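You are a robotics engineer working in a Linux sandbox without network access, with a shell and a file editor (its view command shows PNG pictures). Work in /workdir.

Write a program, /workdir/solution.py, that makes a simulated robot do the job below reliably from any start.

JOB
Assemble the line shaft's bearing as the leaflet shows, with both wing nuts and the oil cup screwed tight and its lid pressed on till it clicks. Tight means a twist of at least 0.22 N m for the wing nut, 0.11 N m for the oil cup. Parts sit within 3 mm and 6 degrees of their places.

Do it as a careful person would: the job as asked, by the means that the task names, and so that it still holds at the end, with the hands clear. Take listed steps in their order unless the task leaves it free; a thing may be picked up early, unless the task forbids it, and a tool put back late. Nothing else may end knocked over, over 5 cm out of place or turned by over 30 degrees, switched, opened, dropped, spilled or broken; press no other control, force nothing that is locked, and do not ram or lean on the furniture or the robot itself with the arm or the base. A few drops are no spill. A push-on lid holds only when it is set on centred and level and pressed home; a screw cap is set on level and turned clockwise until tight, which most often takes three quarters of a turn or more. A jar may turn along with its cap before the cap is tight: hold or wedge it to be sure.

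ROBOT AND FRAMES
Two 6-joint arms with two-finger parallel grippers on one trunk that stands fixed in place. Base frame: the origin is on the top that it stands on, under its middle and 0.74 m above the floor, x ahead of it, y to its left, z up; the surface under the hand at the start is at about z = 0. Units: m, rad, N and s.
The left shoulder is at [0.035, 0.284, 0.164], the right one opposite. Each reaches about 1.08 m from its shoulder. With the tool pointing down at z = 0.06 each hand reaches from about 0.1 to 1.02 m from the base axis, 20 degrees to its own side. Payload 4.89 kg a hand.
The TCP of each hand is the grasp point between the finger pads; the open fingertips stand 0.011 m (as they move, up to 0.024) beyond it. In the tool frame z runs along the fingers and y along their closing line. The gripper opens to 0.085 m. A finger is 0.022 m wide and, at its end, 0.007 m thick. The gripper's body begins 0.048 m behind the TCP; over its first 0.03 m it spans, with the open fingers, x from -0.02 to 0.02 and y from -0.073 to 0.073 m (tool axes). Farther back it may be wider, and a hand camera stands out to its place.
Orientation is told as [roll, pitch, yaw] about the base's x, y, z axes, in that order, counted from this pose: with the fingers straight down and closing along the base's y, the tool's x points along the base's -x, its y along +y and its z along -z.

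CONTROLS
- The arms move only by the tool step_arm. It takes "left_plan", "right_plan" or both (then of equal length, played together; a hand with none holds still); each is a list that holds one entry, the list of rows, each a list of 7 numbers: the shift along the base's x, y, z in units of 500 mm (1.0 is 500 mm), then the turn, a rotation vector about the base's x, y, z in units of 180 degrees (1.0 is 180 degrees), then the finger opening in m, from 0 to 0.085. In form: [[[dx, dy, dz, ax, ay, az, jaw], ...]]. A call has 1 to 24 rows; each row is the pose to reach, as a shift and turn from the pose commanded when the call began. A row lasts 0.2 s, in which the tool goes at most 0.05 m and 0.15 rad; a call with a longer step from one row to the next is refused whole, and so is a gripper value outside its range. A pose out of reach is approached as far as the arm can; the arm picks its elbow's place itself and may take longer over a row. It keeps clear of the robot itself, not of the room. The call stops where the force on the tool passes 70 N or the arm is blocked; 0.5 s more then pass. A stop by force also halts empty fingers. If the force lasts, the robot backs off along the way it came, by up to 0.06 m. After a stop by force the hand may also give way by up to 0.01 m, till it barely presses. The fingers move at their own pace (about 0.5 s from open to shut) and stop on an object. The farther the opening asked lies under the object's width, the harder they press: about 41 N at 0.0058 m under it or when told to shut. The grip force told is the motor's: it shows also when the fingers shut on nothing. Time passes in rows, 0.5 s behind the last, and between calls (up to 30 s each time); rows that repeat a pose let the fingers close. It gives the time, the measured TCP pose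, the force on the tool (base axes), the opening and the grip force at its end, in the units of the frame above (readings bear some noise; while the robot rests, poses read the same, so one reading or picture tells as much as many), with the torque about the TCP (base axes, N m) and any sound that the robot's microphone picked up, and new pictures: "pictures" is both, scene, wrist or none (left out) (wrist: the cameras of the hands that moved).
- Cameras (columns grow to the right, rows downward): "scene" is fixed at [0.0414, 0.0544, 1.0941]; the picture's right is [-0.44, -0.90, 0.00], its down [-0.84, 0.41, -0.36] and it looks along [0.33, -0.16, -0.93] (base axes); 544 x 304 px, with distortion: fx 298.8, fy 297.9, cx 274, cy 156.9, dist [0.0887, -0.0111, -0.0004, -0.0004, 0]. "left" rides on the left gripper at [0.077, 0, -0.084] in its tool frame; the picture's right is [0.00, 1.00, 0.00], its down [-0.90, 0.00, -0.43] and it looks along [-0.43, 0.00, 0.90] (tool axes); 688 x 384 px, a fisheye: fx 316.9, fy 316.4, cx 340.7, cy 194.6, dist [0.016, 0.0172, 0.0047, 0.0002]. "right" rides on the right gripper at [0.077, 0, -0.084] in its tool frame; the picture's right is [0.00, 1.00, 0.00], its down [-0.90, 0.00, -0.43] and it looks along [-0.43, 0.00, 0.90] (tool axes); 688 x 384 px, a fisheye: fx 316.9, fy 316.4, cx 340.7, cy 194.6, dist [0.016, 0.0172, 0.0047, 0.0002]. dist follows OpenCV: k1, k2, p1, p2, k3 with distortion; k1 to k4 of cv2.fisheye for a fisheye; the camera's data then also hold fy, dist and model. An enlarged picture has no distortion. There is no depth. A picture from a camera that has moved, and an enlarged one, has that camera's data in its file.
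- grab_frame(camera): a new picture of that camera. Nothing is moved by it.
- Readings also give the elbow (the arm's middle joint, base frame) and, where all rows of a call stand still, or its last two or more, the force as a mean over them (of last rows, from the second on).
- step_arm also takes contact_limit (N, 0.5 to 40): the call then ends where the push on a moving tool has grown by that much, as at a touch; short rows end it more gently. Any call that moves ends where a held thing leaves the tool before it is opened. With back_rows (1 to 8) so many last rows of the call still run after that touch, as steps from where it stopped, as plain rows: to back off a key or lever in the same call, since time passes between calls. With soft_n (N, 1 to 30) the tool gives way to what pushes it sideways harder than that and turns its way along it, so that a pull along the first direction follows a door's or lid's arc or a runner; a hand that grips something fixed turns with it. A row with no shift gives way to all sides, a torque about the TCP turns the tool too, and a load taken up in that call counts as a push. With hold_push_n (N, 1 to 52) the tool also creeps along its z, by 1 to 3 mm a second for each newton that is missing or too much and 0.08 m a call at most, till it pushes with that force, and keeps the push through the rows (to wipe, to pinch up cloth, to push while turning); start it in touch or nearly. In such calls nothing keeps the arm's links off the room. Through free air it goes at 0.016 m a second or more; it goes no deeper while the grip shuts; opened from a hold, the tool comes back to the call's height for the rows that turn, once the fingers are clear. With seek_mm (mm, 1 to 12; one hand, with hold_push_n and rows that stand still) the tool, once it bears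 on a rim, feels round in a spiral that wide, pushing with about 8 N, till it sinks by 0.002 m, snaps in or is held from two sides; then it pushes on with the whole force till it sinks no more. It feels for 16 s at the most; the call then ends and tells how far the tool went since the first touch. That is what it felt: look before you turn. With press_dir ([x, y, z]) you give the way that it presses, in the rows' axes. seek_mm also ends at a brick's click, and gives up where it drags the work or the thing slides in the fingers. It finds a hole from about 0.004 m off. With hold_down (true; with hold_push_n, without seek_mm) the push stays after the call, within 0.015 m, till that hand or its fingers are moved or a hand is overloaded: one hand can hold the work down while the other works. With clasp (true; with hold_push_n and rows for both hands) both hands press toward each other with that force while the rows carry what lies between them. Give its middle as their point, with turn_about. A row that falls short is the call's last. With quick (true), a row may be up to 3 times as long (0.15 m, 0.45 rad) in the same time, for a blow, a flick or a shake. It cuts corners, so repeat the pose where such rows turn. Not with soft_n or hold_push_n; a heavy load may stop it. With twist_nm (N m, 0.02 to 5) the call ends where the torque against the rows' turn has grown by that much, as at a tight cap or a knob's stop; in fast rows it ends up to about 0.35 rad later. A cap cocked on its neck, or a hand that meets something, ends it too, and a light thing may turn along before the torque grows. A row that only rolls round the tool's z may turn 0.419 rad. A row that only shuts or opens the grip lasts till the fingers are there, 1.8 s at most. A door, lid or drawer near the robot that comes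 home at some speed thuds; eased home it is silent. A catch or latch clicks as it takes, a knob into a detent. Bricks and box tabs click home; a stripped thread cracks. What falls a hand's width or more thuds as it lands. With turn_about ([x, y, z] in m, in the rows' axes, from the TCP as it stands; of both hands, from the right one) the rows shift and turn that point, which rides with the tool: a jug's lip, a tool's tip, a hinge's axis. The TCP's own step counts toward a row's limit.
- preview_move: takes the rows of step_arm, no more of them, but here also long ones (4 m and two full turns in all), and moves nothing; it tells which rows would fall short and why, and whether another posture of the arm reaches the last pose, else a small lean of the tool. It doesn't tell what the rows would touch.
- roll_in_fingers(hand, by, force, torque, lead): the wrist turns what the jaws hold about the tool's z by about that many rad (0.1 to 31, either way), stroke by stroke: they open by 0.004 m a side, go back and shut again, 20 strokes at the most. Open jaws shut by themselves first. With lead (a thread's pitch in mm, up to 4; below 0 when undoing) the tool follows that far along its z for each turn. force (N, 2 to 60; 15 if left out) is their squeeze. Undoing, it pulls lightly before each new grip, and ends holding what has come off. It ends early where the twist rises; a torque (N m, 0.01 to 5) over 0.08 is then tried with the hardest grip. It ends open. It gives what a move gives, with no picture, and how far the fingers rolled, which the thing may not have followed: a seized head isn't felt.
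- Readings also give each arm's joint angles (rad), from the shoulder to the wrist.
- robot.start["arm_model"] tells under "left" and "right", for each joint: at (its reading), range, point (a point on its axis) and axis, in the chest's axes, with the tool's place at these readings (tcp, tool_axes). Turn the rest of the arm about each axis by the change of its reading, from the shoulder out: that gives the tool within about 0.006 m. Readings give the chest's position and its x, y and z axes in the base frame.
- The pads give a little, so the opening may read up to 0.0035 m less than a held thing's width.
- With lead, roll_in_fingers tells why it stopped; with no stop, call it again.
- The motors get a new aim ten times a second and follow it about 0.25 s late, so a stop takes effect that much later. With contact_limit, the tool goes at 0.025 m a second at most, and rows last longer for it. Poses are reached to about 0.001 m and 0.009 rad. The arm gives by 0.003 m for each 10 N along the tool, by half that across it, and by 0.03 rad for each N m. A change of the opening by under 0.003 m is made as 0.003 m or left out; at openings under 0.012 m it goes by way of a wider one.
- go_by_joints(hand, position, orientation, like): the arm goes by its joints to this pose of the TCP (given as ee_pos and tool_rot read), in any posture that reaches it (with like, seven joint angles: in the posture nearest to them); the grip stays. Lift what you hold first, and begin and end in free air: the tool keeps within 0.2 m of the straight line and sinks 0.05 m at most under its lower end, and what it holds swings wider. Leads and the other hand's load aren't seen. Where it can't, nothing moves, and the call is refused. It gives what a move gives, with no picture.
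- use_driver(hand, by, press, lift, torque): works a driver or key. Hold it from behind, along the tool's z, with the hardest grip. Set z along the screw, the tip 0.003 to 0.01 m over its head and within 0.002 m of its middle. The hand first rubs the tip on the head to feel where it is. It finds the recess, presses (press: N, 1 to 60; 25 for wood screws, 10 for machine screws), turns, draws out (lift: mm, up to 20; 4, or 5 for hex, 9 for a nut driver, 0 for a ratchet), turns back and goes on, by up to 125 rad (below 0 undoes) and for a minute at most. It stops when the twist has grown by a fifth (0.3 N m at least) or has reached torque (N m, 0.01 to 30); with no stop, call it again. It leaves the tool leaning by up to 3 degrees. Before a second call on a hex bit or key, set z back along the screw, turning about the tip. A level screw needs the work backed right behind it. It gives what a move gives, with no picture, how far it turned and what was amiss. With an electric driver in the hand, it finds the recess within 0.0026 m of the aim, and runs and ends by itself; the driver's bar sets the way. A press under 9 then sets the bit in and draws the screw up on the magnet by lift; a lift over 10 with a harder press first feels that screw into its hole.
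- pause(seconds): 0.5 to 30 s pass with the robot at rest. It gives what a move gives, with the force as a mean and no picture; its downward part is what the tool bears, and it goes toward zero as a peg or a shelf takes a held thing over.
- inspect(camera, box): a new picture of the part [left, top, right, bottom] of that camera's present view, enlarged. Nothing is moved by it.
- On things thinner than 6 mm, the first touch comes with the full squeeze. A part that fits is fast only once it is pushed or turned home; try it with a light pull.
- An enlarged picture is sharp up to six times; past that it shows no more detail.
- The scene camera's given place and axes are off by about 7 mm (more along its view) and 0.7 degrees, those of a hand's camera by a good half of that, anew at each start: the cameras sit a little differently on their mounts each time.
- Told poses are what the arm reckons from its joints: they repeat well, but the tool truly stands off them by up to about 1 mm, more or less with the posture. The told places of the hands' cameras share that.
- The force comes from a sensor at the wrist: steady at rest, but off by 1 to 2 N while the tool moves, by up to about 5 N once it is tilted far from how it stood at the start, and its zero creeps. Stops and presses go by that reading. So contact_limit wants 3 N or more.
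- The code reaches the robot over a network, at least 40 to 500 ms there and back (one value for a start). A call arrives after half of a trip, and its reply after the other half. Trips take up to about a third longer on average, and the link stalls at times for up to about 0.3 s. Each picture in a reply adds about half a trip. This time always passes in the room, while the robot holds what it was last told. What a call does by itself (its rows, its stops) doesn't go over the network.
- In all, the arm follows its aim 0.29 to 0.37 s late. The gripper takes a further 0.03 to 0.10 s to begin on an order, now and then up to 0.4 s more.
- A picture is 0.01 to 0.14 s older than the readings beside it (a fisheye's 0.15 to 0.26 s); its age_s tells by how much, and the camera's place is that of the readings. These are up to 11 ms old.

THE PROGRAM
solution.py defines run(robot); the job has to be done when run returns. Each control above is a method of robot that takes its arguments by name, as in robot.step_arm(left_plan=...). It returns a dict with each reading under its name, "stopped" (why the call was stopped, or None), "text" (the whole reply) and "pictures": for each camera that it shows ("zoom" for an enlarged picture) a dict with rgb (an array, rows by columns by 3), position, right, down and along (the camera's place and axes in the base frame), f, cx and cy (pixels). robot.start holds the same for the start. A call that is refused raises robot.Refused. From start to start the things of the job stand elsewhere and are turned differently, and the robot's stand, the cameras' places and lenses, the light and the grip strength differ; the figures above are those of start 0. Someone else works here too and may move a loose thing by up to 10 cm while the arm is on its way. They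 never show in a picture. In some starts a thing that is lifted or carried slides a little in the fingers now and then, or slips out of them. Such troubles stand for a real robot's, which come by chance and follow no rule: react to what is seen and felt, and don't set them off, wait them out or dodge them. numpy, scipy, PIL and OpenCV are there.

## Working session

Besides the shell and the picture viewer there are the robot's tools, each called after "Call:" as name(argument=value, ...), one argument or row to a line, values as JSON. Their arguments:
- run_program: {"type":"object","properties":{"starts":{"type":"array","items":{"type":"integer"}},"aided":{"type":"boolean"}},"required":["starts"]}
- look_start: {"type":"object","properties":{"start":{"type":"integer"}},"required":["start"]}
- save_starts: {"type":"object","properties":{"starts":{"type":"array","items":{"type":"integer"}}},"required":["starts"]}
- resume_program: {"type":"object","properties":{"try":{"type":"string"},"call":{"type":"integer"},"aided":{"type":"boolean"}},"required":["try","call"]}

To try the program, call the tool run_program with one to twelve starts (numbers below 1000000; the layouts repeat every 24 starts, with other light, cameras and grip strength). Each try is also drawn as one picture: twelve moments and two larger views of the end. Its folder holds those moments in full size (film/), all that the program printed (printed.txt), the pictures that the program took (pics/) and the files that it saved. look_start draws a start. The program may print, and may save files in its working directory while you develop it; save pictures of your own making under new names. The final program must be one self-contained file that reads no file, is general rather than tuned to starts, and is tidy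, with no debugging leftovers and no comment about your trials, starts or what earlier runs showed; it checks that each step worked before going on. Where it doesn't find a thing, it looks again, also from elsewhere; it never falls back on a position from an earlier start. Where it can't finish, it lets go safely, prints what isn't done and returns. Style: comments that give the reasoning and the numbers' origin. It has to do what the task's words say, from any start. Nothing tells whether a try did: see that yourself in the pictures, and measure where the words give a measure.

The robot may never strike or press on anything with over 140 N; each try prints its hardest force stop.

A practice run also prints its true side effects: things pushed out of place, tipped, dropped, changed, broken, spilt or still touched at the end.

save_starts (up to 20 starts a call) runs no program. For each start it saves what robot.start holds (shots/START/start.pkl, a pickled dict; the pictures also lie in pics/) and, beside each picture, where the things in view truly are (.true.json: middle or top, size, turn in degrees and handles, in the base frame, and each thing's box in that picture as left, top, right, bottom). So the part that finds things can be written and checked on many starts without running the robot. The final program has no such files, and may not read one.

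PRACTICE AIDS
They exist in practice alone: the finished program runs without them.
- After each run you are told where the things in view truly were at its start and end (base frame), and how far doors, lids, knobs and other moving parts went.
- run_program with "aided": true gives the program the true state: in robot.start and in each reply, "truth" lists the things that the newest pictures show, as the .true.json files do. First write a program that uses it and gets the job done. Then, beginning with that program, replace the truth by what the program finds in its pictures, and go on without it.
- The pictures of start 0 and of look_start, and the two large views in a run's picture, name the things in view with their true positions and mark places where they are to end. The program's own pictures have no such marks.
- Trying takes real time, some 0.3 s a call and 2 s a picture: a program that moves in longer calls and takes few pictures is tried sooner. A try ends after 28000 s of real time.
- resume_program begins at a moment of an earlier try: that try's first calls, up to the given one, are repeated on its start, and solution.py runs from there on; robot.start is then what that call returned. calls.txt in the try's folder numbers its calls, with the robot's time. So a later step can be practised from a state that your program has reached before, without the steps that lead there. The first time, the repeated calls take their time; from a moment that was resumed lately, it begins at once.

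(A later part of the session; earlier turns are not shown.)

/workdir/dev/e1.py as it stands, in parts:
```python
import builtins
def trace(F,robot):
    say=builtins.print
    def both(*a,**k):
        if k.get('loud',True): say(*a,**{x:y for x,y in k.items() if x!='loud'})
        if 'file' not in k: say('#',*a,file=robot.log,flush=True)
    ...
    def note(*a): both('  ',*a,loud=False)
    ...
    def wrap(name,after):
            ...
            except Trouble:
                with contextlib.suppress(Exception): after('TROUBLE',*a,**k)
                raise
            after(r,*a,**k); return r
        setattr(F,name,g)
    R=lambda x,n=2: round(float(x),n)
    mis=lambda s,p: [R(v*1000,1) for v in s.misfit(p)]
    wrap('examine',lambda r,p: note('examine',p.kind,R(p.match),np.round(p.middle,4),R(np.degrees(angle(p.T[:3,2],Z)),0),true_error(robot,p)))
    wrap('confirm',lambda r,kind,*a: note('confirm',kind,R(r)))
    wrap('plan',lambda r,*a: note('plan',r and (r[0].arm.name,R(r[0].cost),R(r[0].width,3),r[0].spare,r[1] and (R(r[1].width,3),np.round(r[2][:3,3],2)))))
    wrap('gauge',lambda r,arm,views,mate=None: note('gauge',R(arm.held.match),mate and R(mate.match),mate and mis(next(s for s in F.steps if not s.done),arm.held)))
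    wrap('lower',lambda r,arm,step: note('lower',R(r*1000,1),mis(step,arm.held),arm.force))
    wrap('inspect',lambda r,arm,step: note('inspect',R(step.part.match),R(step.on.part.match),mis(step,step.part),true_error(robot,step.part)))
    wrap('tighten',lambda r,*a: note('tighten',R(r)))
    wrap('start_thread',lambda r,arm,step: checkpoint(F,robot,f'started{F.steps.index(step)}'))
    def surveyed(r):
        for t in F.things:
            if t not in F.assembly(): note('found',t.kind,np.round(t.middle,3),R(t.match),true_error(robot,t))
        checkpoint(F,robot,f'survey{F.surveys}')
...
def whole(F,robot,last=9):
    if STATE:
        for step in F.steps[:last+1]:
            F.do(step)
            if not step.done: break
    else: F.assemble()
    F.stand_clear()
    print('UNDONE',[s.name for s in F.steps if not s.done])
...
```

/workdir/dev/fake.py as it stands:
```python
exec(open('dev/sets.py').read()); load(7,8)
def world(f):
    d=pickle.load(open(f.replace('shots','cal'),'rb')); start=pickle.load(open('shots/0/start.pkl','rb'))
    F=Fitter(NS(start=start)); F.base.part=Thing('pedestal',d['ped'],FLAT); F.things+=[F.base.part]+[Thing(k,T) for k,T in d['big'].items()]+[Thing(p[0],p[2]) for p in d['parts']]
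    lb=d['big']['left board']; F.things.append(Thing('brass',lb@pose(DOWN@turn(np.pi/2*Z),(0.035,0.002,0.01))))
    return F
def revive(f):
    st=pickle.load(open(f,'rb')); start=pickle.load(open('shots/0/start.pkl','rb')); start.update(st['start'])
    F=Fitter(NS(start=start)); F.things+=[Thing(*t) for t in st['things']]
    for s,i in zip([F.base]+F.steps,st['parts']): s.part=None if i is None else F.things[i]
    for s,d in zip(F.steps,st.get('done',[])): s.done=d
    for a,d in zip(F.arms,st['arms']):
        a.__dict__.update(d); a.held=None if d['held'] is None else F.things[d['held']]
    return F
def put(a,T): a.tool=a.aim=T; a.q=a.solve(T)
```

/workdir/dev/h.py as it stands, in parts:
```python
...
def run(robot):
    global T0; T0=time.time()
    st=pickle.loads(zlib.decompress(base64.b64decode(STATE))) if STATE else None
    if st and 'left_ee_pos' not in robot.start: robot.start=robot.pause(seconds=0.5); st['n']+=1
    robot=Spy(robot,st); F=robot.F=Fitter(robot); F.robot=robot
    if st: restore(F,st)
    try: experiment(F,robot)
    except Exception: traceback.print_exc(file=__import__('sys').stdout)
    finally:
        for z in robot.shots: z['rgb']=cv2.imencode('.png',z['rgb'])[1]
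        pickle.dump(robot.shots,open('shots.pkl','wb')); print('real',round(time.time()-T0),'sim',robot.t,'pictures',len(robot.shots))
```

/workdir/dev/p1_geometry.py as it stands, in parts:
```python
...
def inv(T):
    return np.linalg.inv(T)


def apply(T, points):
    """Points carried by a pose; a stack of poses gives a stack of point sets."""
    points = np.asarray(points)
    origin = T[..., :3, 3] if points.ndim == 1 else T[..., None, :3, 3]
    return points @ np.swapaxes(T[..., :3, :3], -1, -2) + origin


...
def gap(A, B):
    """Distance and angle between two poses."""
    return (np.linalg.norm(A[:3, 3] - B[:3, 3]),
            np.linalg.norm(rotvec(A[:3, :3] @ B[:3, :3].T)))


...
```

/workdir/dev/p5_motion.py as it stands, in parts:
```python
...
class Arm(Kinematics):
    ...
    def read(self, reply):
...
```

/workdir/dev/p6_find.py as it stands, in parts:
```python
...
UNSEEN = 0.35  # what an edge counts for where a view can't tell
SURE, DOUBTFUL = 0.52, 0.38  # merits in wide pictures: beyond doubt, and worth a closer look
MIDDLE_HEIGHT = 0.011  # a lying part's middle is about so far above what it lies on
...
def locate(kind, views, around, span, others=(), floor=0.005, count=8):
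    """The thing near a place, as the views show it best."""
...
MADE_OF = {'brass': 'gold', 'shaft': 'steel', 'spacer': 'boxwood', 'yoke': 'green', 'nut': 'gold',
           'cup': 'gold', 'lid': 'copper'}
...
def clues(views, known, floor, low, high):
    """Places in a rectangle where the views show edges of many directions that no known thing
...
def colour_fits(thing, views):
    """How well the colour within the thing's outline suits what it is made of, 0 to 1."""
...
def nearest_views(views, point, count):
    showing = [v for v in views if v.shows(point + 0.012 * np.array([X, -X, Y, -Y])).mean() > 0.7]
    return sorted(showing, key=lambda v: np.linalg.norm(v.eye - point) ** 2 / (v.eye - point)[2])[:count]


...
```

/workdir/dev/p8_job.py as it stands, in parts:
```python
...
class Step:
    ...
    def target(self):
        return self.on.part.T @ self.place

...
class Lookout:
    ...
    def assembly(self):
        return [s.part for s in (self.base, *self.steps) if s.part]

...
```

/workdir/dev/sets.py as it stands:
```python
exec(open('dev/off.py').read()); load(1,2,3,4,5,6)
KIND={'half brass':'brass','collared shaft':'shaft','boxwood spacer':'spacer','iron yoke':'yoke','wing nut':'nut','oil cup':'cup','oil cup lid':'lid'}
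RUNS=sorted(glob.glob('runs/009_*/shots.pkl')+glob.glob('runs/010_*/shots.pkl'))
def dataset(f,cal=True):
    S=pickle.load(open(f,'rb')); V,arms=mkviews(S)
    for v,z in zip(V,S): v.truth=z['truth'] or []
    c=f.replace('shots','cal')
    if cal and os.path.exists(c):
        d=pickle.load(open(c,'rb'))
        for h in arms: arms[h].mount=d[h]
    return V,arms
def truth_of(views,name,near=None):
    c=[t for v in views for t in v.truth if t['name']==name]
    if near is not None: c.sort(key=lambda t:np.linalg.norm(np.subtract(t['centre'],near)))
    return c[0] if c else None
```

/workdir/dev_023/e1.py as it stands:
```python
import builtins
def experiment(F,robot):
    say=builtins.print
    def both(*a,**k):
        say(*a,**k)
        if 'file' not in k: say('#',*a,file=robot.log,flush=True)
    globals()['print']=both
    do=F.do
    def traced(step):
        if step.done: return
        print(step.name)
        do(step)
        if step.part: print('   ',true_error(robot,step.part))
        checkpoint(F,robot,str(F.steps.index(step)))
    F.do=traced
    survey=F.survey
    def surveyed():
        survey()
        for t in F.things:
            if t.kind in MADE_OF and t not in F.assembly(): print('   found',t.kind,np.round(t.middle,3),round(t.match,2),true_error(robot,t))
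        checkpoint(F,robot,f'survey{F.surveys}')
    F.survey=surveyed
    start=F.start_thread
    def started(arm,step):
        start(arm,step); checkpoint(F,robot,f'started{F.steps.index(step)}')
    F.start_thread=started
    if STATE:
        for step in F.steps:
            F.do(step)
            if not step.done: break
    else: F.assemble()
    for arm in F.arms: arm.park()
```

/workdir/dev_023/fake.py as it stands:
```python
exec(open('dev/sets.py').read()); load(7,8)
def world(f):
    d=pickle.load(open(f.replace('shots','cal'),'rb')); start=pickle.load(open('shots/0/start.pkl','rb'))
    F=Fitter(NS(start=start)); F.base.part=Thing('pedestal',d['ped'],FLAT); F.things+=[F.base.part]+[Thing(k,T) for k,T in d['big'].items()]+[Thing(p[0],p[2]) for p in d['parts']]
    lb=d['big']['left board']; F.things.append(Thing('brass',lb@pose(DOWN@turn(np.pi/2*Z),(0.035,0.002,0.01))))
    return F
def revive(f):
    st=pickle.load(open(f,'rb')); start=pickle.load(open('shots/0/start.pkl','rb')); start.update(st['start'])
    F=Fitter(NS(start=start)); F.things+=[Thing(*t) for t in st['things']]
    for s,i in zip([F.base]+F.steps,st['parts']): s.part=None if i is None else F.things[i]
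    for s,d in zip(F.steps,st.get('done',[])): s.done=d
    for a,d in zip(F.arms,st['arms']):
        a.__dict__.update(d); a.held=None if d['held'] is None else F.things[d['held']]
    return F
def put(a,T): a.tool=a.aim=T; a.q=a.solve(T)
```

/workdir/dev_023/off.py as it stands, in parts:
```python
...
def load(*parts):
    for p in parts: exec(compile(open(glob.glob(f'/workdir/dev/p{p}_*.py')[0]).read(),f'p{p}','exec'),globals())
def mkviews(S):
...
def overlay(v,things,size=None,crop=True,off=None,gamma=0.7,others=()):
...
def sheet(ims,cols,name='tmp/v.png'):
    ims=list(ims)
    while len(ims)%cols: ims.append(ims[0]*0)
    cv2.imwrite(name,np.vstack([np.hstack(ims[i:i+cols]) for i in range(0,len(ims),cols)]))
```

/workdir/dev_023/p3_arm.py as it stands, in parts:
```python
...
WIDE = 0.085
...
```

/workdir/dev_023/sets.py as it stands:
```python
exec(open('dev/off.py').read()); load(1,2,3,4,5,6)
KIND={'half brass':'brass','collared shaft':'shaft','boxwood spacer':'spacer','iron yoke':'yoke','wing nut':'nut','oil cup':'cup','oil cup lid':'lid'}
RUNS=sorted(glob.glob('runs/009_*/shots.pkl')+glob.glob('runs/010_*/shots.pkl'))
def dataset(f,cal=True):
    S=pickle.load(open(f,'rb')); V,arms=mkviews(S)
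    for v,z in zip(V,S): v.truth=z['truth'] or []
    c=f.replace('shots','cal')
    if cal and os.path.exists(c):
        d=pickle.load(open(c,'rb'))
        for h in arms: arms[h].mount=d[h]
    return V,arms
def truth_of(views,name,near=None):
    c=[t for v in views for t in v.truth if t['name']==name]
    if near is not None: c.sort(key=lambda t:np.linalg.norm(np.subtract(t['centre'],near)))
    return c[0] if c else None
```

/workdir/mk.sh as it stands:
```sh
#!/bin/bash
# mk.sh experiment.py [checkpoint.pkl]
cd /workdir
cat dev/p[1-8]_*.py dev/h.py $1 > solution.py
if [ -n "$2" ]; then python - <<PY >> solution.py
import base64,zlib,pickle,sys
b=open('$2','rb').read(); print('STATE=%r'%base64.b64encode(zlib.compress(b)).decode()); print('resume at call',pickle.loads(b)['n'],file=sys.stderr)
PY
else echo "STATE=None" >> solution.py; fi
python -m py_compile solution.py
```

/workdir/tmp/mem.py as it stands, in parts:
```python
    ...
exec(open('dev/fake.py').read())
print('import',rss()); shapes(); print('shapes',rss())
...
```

```bash
cd /workdir; for s in 108 118 100 112; do echo "=== $s"; grep "^#" runs/024_start$s/log.txt | grep -v "confirm\|checkpoint\|found .* board\|found leaflet" | sed 's/true-est/te/; s/^#  *//' | awk '/^found/ {printf "%s:%s ", $2, $(NF-8); next} /^gauge/ {printf "g%s/%s ",$2,$3; next} {print}' | cut -c1-200 | grep -v "^====" | head -75; done 2>&1 | cut -c1-170 | head -150
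```

```text
=== 108
yoke:0.72 lid:0.74 spacer:[ nut:te nut:0.62 spacer:te brass:te cup:0.59 shaft:0.47 brass:te examine brass 0.79 [0.4592 0.4148 0.0169] 45.0 te [-0.2  0.2 -0.9] tilt 45 yaw
plan ('left', 1.17, 0.052, 0.003, None)
lower half brass: the brass has slipped out
examine brass 0.77 [0.5434 0.3317 0.013 ] 29.0 te [-58.4  21.3   0. ] tilt 0 yaw 95.0
lower half brass: the brass is not where it was
yoke:0.73 lid:0.72 nut:0.65 nut:0.63 spacer:te spacer:te brass:te cup:0.6 brass:te shaft:te examine brass 0.8 [0.4844 0.3536 0.0133] 2.0 te [ 0.6 -0.6 -0.3] tilt 0 yaw 95
plan ('left', 1.01, 0.052, 0.006, None)
g0.78/0.65 g0.8/0.72 g0.8/0.72 g0.81/0.72 lower -0.1 [0.4, -0.1, 8.7] [-0.2  0.4 -1.4]
inspect 0.78 0.83 [0.3, -0.4, 9.6] te [ 0.7  1.1 -0.6] tilt 0 yaw 46.0
examine shaft 0.69 [0.3862 0.2693 0.0303] 90.0 te [ 0.8  0.7 -1.3] tilt 3 yaw -89.0
plan ('left', 1.21, 0.025, 0.006, None)
g0.71/0.61 g0.7/0.64 lower -1.1 [0.7, 3.4, 4.4] [ 0.5  0.  -4.9]
inspect 0.74 0.74 [0.5, -0.0, 3.6] te [ 0.5 -0.1 -0.9] tilt 6 yaw -134.0
examine brass 0.81 [0.3798 0.3329 0.0233] 180.0 te [ 0.2  0.1 -0.3] tilt 180 yaw 91.0
plan ('left', 1.92, 0.038, 0.003, None)
g0.77/0.67 g0.79/0.65 lower 0.1 [0.5, 0.1, 1.8] [0.1 0.1 0.8]
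inspect 0.79 0.76 [0.4, 0.0, 3.8] te [ 0.2 -0.3 -1.2] tilt 180 yaw 46.0
examine spacer 0.81 [0.2221 0.4081 0.007 ] 0.0 te [-0.1  0.9 -1. ] tilt 0 yaw 76.0
plan ('left', 2.12, 0.026, 0.006, None)
g0.77/0.63 g0.77/0.61 lower -0.5 [0.3, -0.5, 5.5] [1.5 1.5 6.1]
inspect 0.77 0.72 [0.5, -0.1, 15.8] te [ 0.8 -0.  -1.7] tilt 0 yaw 150.0
examine spacer 0.82 [0.2167 0.2607 0.0069] 0.0 te [ 0.3  0.3 -0.9] tilt 0 yaw 150.0
plan ('left', 1.56, 0.026, 0.003, None)
g0.78/0.66 g0.79/0.68 lower -0.5 [0.6, -0.5, 9.2] [-1.4  1.1  1.6]
inspect 0.82 0.71 [1.0, 0.8, 11.8] te [ 1.3  1.7 -2.6] tilt 0 yaw 103.0
examine yoke 0.82 [ 0.2241 -0.1243  0.027 ] 6.0 te [0.9 0.3 1. ] tilt 6 yaw 1.0
plan ('right', 0.42, 0.027, 0.006, None)
g0.75/0.62 g0.76/0.63 g0.76/0.62 lower -0.8 [0.4, -0.8, 2.6] [ 0.1  0.8 -4.7]
inspect 0.83 0.73 [0.7, -0.6, 5.1] te [-0.5 -0.7 -0.3] tilt 0 yaw 45.0
examine nut 0.81 [ 0.3271 -0.1423  0.0172] 112.0 te [-0.1  0.3 -0.2] tilt 112 yaw -92.0
plan ('right', 1.64, 0.044, 0.003, (0.018, array([0.27, 0.19, 0.13])))
g0.77/None g0.78/None g0.72/0.62 g0.67/0.62 lower -0.3 [0.5, 9.0, 5.3] [0.2 0.2 1.1]
tighten 0.5
inspect 0.73 0.72 [0.9, -0.0, 25.5] te [ 1.4  0.4 -1.5] tilt 0 yaw 50.0
examine nut 0.83 [ 0.2634 -0.244   0.0175] 112.0 te [-0.4  0.  -0.5] tilt 112 yaw -104.0
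plan ('right', 2.02, 0.044, 0.003, (0.018, array([0.27, 0.19, 0.13])))
g0.78/None g0.79/None g0.73/0.64 g0.69/0.64 lower -0.6 [0.3, 8.7, 4.2] [-0.5 -0.2  1.1]
tighten 0.56
inspect 0.66 0.79 [0.4, 0.4, 16.4] te [ 0.8  0.6 -1.9] tilt 0 yaw 72.0
examine cup 0.84 [ 0.468  -0.2394  0.0152] 58.0 te [ 0.  -0.6 -1.2] tilt 58 yaw -2.0
plan ('right', 0.76, 0.03, 0.006, (0.03, array([ 0.44, -0.01,  0.12])))
g0.79/None g0.8/None g0.75/0.78 g0.77/0.77 lower -0.6 [0.1, 3.6, 8.0] [-0.5 -0.5  0.5]
tighten 0.02
tighten 0.3
inspect 0.79 0.85 [0.3, 0.4, 13.3] te [ 1.4  1.2 -1.5] tilt 0 yaw 150.0
examine lid 0.85 [ 0.2162 -0.2137  0.0137] 11.0 te [-0.2 -0.3 -0.7] tilt 11 yaw -20.0
plan None
lid: the lid lay where it could not be taken for mounting
examine lid 0.88 [ 0.321  -0.2573  0.0225] 0.0 te [ 0.   0.3 -0.5] tilt 0 yaw 28.0
plan ('right', 0.64, 0.014, 0.006, None)
g0.66/0.79 g0.67/0.78 lower -1.5 [0.3, 1.7, 6.4] [0.9 0.9 0.1]
inspect 0.83 0.83 [0.2, -0.2, 7.5] te [ 0.2  0.2 -0.4] tilt 0 yaw 79.0
UNDONE []
real 2314 sim 2123.9 pictures 155
=== 118
yoke:0.7 shaft:te brass:0.62 lid:0.74 spacer:0.76 spacer:0.74 cup:0.58 nut:te nut:0.57 brass:0.49 examine brass 0.79 [0.3976 0.2787 0.0177] 13.0 te [-0.6  0.3  0.3] tilt 
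plan ('left', 1.73, 0.052, 0.003, None)
g0.77/0.72 g0.81/0.72 lower 0.4 [1.1, 0.4, 3.9] [-0.6  0.9  4.3]
inspect 0.81 0.8 [0.3, -0.0, 10.1] te [-1.2  0.6 -0.3] tilt 0 yaw 172.0
examine shaft 0.73 [0.2076 0.1102 0.0226] 81.0 te [-0.6 -0.2  0.4] tilt 13 yaw 39.0
plan ('left', 1.25, 0.025, 0.006, None)
g0.69/0.65 g0.71/0.68 lower -0.9 [0.0, 3.6, 5.5] [-0.6  0.1 -3. ]
inspect 0.71 0.74 [0.6, 0.3, 5.5] te [-0.9  0.7 -0.6] tilt 8 yaw 172.0
examine brass 0.8 [0.3629 0.175  0.0226] 180.0 te [-0.9 -0.   0.4] tilt 180 yaw 81.0
plan ('left', 1.96, 0.038, 0.003, None)
g0.8/0.67 g0.8/0.64 lower 0.8 [0.7, 0.8, 4.3] [-0.5  0.3 -1.5]
inspect 0.77 0.78 [0.4, 0.1, 4.3] te [-1.2  0.3 -0.5] tilt 180 yaw -8.0
examine spacer 0.84 [0.3424 0.1193 0.0168] 0.0 te [-0.4  0.7 -0.8] tilt 0 yaw -90.0
plan ('left', 0.94, 0.026, 0.006, None)
g0.75/0.61 g0.75/0.6 lower -0.3 [0.4, -0.3, 5.3] [-0.6  0.3  1.9]
inspect 0.82 0.69 [0.1, 0.7, 8.9] te [-1.2  0.4 -1.8] tilt 0 yaw 35.0
examine spacer 0.8 [0.2419 0.2601 0.0168] 0.0 te [-0.9  0.9 -0.8] tilt 0 yaw 42.0
plan ('left', 1.45, 0.026, 0.006, None)
g0.79/0.61 g0.78/0.62 lower -0.3 [0.4, -0.3, 5.8] [-1.1  0.7  3.3]
inspect 0.82 0.73 [0.8, 0.5, 9.9] te [-1.4  0.7 -1.4] tilt 0 yaw 9.0
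examine yoke 0.79 [ 0.2121 -0.331   0.0253] 13.0 te [-0.1  1.   0.7] tilt 13 yaw 72.0
plan ('right', 1.23, 0.027, 0.006, None)
g0.74/0.53 g0.76/0.59 lower 0.1 [0.4, 0.1, 10.9] [ 0.8 -0.1 -1.6]
inspect 0.82 0.71 [0.7, -0.6, 3.8] te [0.3 0.8 0.5] tilt 0 yaw -8.0
examine nut 0.77 [ 0.3463 -0.463   0.008 ] 112.0 te [-0.3  1.  -1. ] tilt 112 yaw -67.0
plan None
first wing nut: the nut has slipped out
examine nut 0.78 [ 0.3413 -0.397   0.0174] 112.0 te [-0.3  1.  -0.4] tilt 112 yaw 90.0
plan ('right', 1.51, 0.044, 0.003, (0.018, array([ 0.36, -0.21,  0.13])))
g0.74/None g0.74/None g0.71/0.65 g0.67/0.66 lower -0.1 [0.5, 9.2, 2.3] [-0.4  0.7  0.7]
tighten 0.56
inspect 0.76 0.73 [0.2, 0.0, 23.6] te [-1.1  0.5 -1. ] tilt 0 yaw 47.0
examine nut 0.77 [ 0.3475 -0.466   0.008 ] 112.0 te [-0.5  1.  -1. ] tilt 112 yaw -33.0
plan ('right', 1.39, 0.044, 0.003, (0.018, array([ 0.36, -0.21,  0.13])))
g0.77/None g0.78/None g0.75/0.63 g0.65/0.62 lower -0.4 [0.3, 8.9, 1.1] [-1.1  1.  -0.1]
tighten 0.62
inspect 0.73 0.72 [0.4, 0.2, 19.1] te [-0.3  0.1 -1.1] tilt 0 yaw 24.0
examine cup 0.75 [ 0.4395 -0.4637  0.0141] 60.0 te [ 0.5  0.7 -0.1] tilt 60 yaw 18.0
plan ('right', 0.73, 0.03, 0.006, (0.03, array([ 0.45, -0.21,  0.13])))
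g0.81/None g0.78/None g0.71/0.83 g0.73/0.8 lower -0.9 [0.4, 3.3, 0.1] [-0.8  1.2  1.1]
tighten 0.4
inspect 0.8 0.85 [0.2, 0.2, 5.7] te [-0.6  0.2 -0.5] tilt 0 yaw -50.0
examine lid 0.87 [ 0.2908 -0.3473  0.0222] 0.0 te [ 0.2  1.3 -0.2] tilt 0 yaw 21.0
plan ('right', 1.86, 0.014, 0.006, None)
g0.65/0.83 g0.69/0.81 lower -1.1 [0.4, 2.1, 4.3] [-0.4  0.9  1.4]
inspect 0.83 0.82 [0.2, 0.1, 7.7] te [-0.3  0.3  0.2] tilt 0 yaw -10.0
UNDONE []
real 1859 sim 1696.4 pictures 129
=== 100
yoke:0.72 brass:0.62 lid:0.75 spacer:te spacer:te shaft:0.53 brass:te nut:0.6 nut:0.59 cup:te examine brass 0.75 [0.2438 0.2978 0.0188] 12.0 te [ 0.2  0.2 -0.8] tilt 12 y
plan ('left', 2.96, 0.052, 0.003, None)
g0.77/0.7 g0.79/0.76 lower -0.1 [0.1, -0.1, 7.5] [-0.6 -1.4  5.9]
inspect 0.82 0.81 [0.2, 0.1, 5.1] te [-0.3 -0.7 -0.2] tilt 0 yaw -171.0
examine shaft 0.62 [0.3506 0.2165 0.0276] 90.0 te [-0.6 -0.5  0.4] tilt 9 yaw 93.0
plan ('left', 1.4, 0.025, 0.003, None)
g0.69/0.64 g0.69/0.66 lower -0.8 [0.4, 3.7, 9.6] [-0.6 -0.6 -4.5]
inspect 0.67 0.75 [0.3, -0.0, 1.4] te [-0.3  0.3 -0.2] tilt 8 yaw 9.0
examine brass 0.74 [0.3728 0.3192 0.0227] 179.0 te [ 0.2 -0.2  0.3] tilt 180 yaw 89.0
plan ('left', 2.22, 0.038, 0.003, None)
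g0.78/0.7 g0.78/0.69 lower 0.4 [0.5, 0.4, 0.8] [-0.8  0.5 -1.6]
inspect 0.79 0.71 [0.5, -0.2, 2.0] te [-0.1 -0.1 -0.3] tilt 180 yaw -171.0
examine spacer 0.85 [0.4033 0.3937 0.0172] 0.0 te [-0.3  0.3 -1.2] tilt 0 yaw -96.0
plan ('left', 0.94, 0.026, 0.006, None)
g0.72/0.64 g0.72/0.65 lower -0.5 [0.3, -0.5, 4.5] [ 0.2 -0.2  0.8]
inspect 0.83 0.71 [0.8, 0.4, 6.9] te [-0.6 -0.7 -1.3] tilt 0 yaw -82.0
examine spacer 0.75 [0.2095 0.4444 0.0061] 0.0 te [-0.5 -0.4 -0.1] tilt 0 yaw 169.0
plan ('left', 2.35, 0.026, 0.003, None)
g0.79/0.71 g0.81/0.71 lower -0.1 [0.6, -0.1, 3.2] [-1.2  1.1  3.5]
inspect 0.8 0.69 [0.5, -0.1, 6.2] te [-0.3  1.  -0.8] tilt 0 yaw 97.0
examine yoke 0.76 [ 0.2693 -0.3113  0.0286] 0.0 te [0.7 0.3 1.4] tilt 0 yaw -158.0
plan ('right', 1.32, 0.027, 0.006, None)
g0.73/0.63 g0.75/0.64 lower 0.4 [0.7, 0.4, 8.0] [ 1.4  0.5 -2.6]
inspect 0.81 0.71 [0.8, -0.5, 7.3] te [-0.1 -0.2  0.7] tilt 0 yaw -172.0
examine nut 0.77 [ 0.4146 -0.0925  0.0087] 94.0 te [0.4 0.5 0.3] tilt 94 yaw -6.0
plan None
first wing nut: the nut lay where it could not be taken for mounting
examine nut 0.79 [ 0.3211 -0.2835  0.0172] 112.0 te [ 0.9 -0.5 -0.2] tilt 112 yaw -7.0
plan ('right', 1.45, 0.044, 0.003, (0.018, array([ 0.44, -0.01,  0.13])))
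g0.73/None g0.75/None g0.63/0.65 g0.64/0.65 lower 0.7 [0.8, 10.0, 3.3] [0.1 0.2 1.3]
tighten 0.76
inspect 0.7 0.73 [0.5, 0.1, 11.8] te [ 0.2 -0.3 -0.7] tilt 0 yaw -133.0
examine nut 0.79 [ 0.3351 -0.1982  0.0173] 112.0 te [ 0.9  0.2 -0.3] tilt 112 yaw 148.0
plan ('right', 1.57, 0.044, 0.003, (0.018, array([0.27, 0.19, 0.14])))
g0.77/None g0.77/None g0.74/0.62 g0.69/0.61 g0.68/0.64 lower 1.7 [0.5, 11.0, 0.6] [ 0.9 -0.7  0.3]
tighten 0.58
inspect 0.71 0.6 [1.3, 0.3, 2.5] te [ 0.6  0.1 -1. ] tilt 0 yaw 60.0
examine cup 0.8 [ 0.3146 -0.1347  0.0237] 90.0 te [ 1.4 -0.3  1.3] tilt 90 yaw 155.0
plan ('right', 0.31, 0.03, 0.006, (0.03, array([ 0.45, -0.21,  0.13])))
g0.83/None g0.82/None g0.73/0.82 g0.76/0.83 lower -0.5 [0.2, 3.7, 2.9] [ 0.6 -0.1  0.3]
tighten 0.39
inspect 0.78 0.81 [0.0, 0.2, 1.8] te [-0.5 -0.2 -0.2] tilt 0 yaw -105.0
examine lid 0.89 [ 0.3914 -0.3198  0.0213] 0.0 te [ 0.6 -0.2  0.7] tilt 0 yaw 82.0
plan ('right', 0.64, 0.014, 0.006, None)
g0.67/0.84 g0.7/0.82 lower -1.8 [0.4, 1.4, 7.7] [ 0.6  0.6 -1. ]
```

```bash
cd /workdir
cat > tmp/b.py <<'E'
exec(open('dev/fake.py').read())
S=pickle.load(open('runs/024_start107/shots.pkl','rb'))[:14]
F=revive('runs/024_start107/cp_survey1.pkl'); V,arms=mkviews(S)
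for h,a in zip(('left','right'),F.arms): arms[h].mount=a.mount
wide=V[:4]+V[7:11]
F.things[:]=[t for t in F.things if t.kind not in MADE_OF]
c=clues(wide,F.things,0.005,(0,-0.66),(0.7,0.66))
for p,a in sorted(c,key=lambda c:-c[1]['boxwood'])[:12]: print(p.round(3),{k:round(float(v)*1000,1) for k,v in a.items()})
print([(p.round(3),{k:round(float(v)*1000,1) for k,v in a.items()}) for p,a in c if np.linalg.norm(p[:2]-(0.238,0.105))<0.03])
place=np.array([0.238,0.105,0.016]); near=nearest_views(wide,place,3); print([wide.index(v) for v in near])
t=locate('spacer',near,place,0.015,F.things,0.005,4); print(t.match,t.middle,colour_fits(t,near))
sheet([overlay(v,[t],300) for v in near]+[overlay(v,F.things,300,crop=False) for v in wide[:4]],4)
E
python tmp/b.py
```

```text
[ 0.093 -0.372  0.016] {'gold': 1.7, 'copper': 0.0, 'steel': 35.3, 'boxwood': 57.0, 'green': 0.0, 'table': 23.3, 'board': 1.5}
[0.375 0.314 0.016] {'gold': 4.8, 'copper': 0.0, 'steel': 0.0, 'boxwood': 49.2, 'green': 0.0, 'table': 52.0, 'board': 0.2}
[0.352 0.118 0.016] {'gold': 0.1, 'copper': 0.0, 'steel': 57.6, 'boxwood': 33.8, 'green': 0.0, 'table': 6.0, 'board': 30.6}
[0.268 0.264 0.016] {'gold': 72.6, 'copper': 0.0, 'steel': 8.0, 'boxwood': 26.4, 'green': 0.0, 'table': 25.2, 'board': 40.6}
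[0.088 0.479 0.016] {'gold': 1.6, 'copper': 0.0, 'steel': 10.3, 'boxwood': 24.5, 'green': 0.0, 'table': 19.6, 'board': 0.0}
[0.408 0.121 0.016] {'gold': 0.0, 'copper': 0.0, 'steel': 23.6, 'boxwood': 21.4, 'green': 0.0, 'table': 2.9, 'board': 13.3}
[0.352 0.169 0.016] {'gold': 53.5, 'copper': 0.0, 'steel': 0.3, 'boxwood': 18.7, 'green': 0.0, 'table': 21.4, 'board': 36.2}
[0.392 0.194 0.016] {'gold': 105.9, 'copper': 0.0, 'steel': 0.1, 'boxwood': 18.0, 'green': 0.0, 'table': 17.0, 'board': 28.8}
[0.476 0.074 0.016] {'gold': 0.0, 'copper': 0.0, 'steel': 12.8, 'boxwood': 17.1, 'green': 0.0, 'table': 3.0, 'board': 1.6}
[0.392 0.171 0.016] {'gold': 88.2, 'copper': 0.0, 'steel': 0.1, 'boxwood': 16.4, 'green': 0.0, 'table': 15.4, 'board': 33.2}
[ 0.093 -0.476  0.016] {'gold': 0.1, 'copper': 0.0, 'steel': 34.5, 'boxwood': 16.2, 'green': 0.0, 'table': 14.6, 'board': 0.2}
[0.218 0.252 0.016] {'gold': 36.7, 'copper': 0.0, 'steel': 0.2, 'boxwood': 15.9, 'green': 0.0, 'table': 31.4, 'board': 4.6}
[(array([0.237, 0.112, 0.016]), {'gold': 0.0, 'copper': 0.0, 'steel': 0.0, 'boxwood': 15.1, 'green': 0.0, 'table': 4.7, 'board': 8.4})]
[3, 2, 6]
0.7101814132927902 [0.23771919 0.10561721 0.01553372] 0.9469598775277206
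```

View /workdir/tmp/v.png

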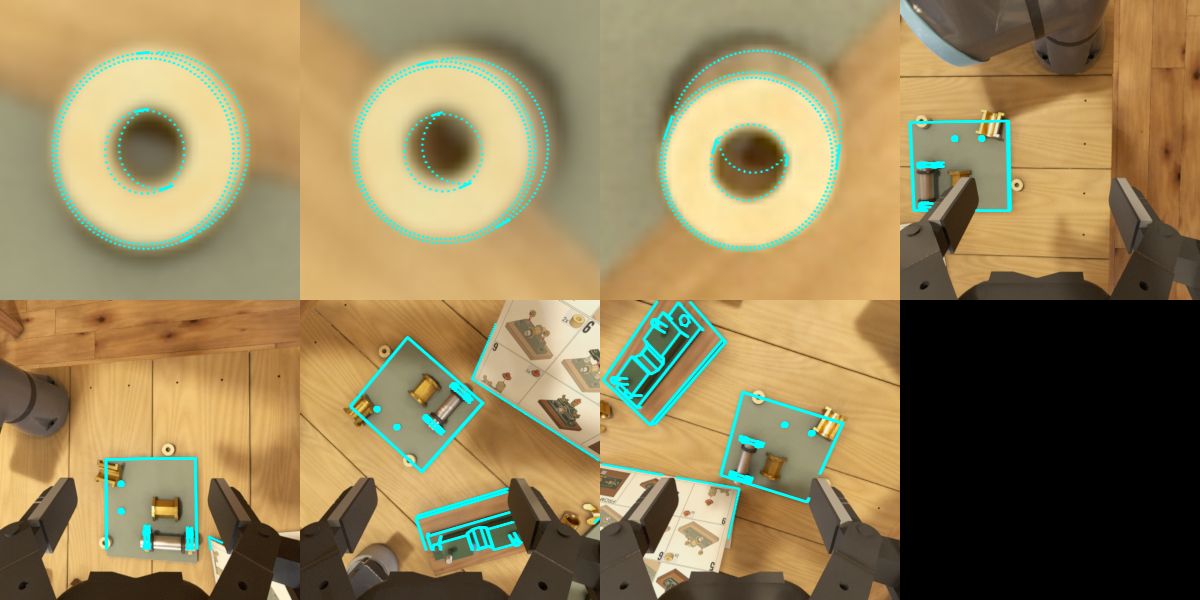

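```bash
cd /workdir; python - <<'E'
p='dev/p6_find.py'; s=open(p).read()
old=s[s.index("        # More clues are tried for a part"):s.index("        if len(near) < 2 or tried[colour]")]
new='''        # The poorer a part's candidates are so far, the more clues are tried.
        likely = [t for t in chosen if t.merit > LIKELY]
        patience = 30 if lacking(likely, colour) else 10 if lacking(sure, colour) else 0
'''
s=s.replace(old,new)
s=s.replace("SURE, DOUBTFUL = 0.52, 0.38  # merits in wide pictures: beyond doubt, and worth a closer look","SURE, LIKELY, DOUBTFUL = 0.52, 0.42, 0.34  # merits in wide pictures; the last is just worth a closer look")
open(p,'w').write(s)
E
cat > dev/e3.py <<'E'
exec_note=None
def inject(F,robot,p_near=0.3,p_far=0.12,most=2):
    rng=np.random.default_rng(int(abs(robot.start['left_ee_pos'][0])*1e5)+SEED)
    S=dict(mode=None,count=0,step=None)
    mount=F.mount
    def mounting(step):
        if step is not S['step']: S.update(step=step,count=0)
        u=rng.random(); S['mode']=None if S['count']>=most else 'near' if u<p_near else 'far' if u<p_near+p_far else None
        S['radius']=rng.uniform(0.0,0.11); S['rows']=rng.integers(3,30); S['low']=rng.random()<0.3
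        return mount(step)
    F.mount=mounting
    def patch(arm):
        orig=arm.follow
        def follow(poses,**o):
            if arm.held and S['mode'] and not o and len(poses) and arm.other.held is None and gap(poses[-1],arm.aim)[0]>0.002:
                k=None
                if S['mode']=='far':
                    S['rows']-=len(poses)
                    if S['rows']<=0: k=len(poses)+S['rows']
                else:
                    d=np.linalg.norm((apply(np.array(poses)@arm.grip,arm.held.shape.middle)-S['step'].target[:3,3])[:,:2],axis=1)
                    if S['low']:
                        if d[0]<0.012 and d[-1]<0.012 and S['step'].part is None: k=len(poses)
                    elif (d<S['radius']+0.004).any(): k=int(np.argmax(d<S['radius']+0.004))+1
                if k:
                    S['mode']=None; S['count']+=1
                    orig(poses[:k]); j=arm.jaw; F.note('INJECT drop',arm.held.kind,np.round(arm.held.middle,3),'in pedestal frame',np.round(apply(inv(F.base.part.T),arm.held.middle),3))
                    arm.jaw=min(WIDE,arm.span+0.025); orig([arm.aim]*3); arm.jaw=j; r=orig([arm.aim]*2); r['stopped']='left the tool'; return r
            return orig(poses,**o)
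        arm.follow=follow
    for arm in F.arms: patch(arm)
SEED=0
E
cat dev/e1.py dev/e3.py > tmp/e.py; cat >> tmp/e.py <<'E'
def experiment(F,robot):
    trace(F,robot); inject(F,robot); whole(F,robot)
E
python - <<'E'
p='/workdir/dev/e1.py'; s=open(p).read()
s=s.replace("""        if k.get('loud',True): say(*a,**{x:y for x,y in k.items() if x!='loud'})""","""        if k.get('loud',True) and not (QUIET and ': ' in str(a[0])): say(*a,**{x:y for x,y in k.items() if x!='loud'})""")
s=s.replace("import builtins","import builtins\nQUIET=True")
s=s.replace("    wrap('confirm',lambda r,kind,*a: note('confirm',kind,R(r)))\n","    wrap('confirm',lambda r,kind,*a: r<0.6 and note('confirm',kind,R(r)))\n")
s=s.replace("if t not in F.assembly(): note('found'","if t not in F.assembly() and t.kind in MADE_OF and (F.surveys==1 or t.kind==next(s for s in F.steps if not s.done).kind): note('found'")
open(p,'w').write(s)
E
cat dev/e1.py dev/e3.py > tmp/e.py; cat >> tmp/e.py <<'E'
def experiment(F,robot):
    trace(F,robot); inject(F,robot); whole(F,robot)
E
./mk.sh tmp/e.py
```

```text
(no output)
```

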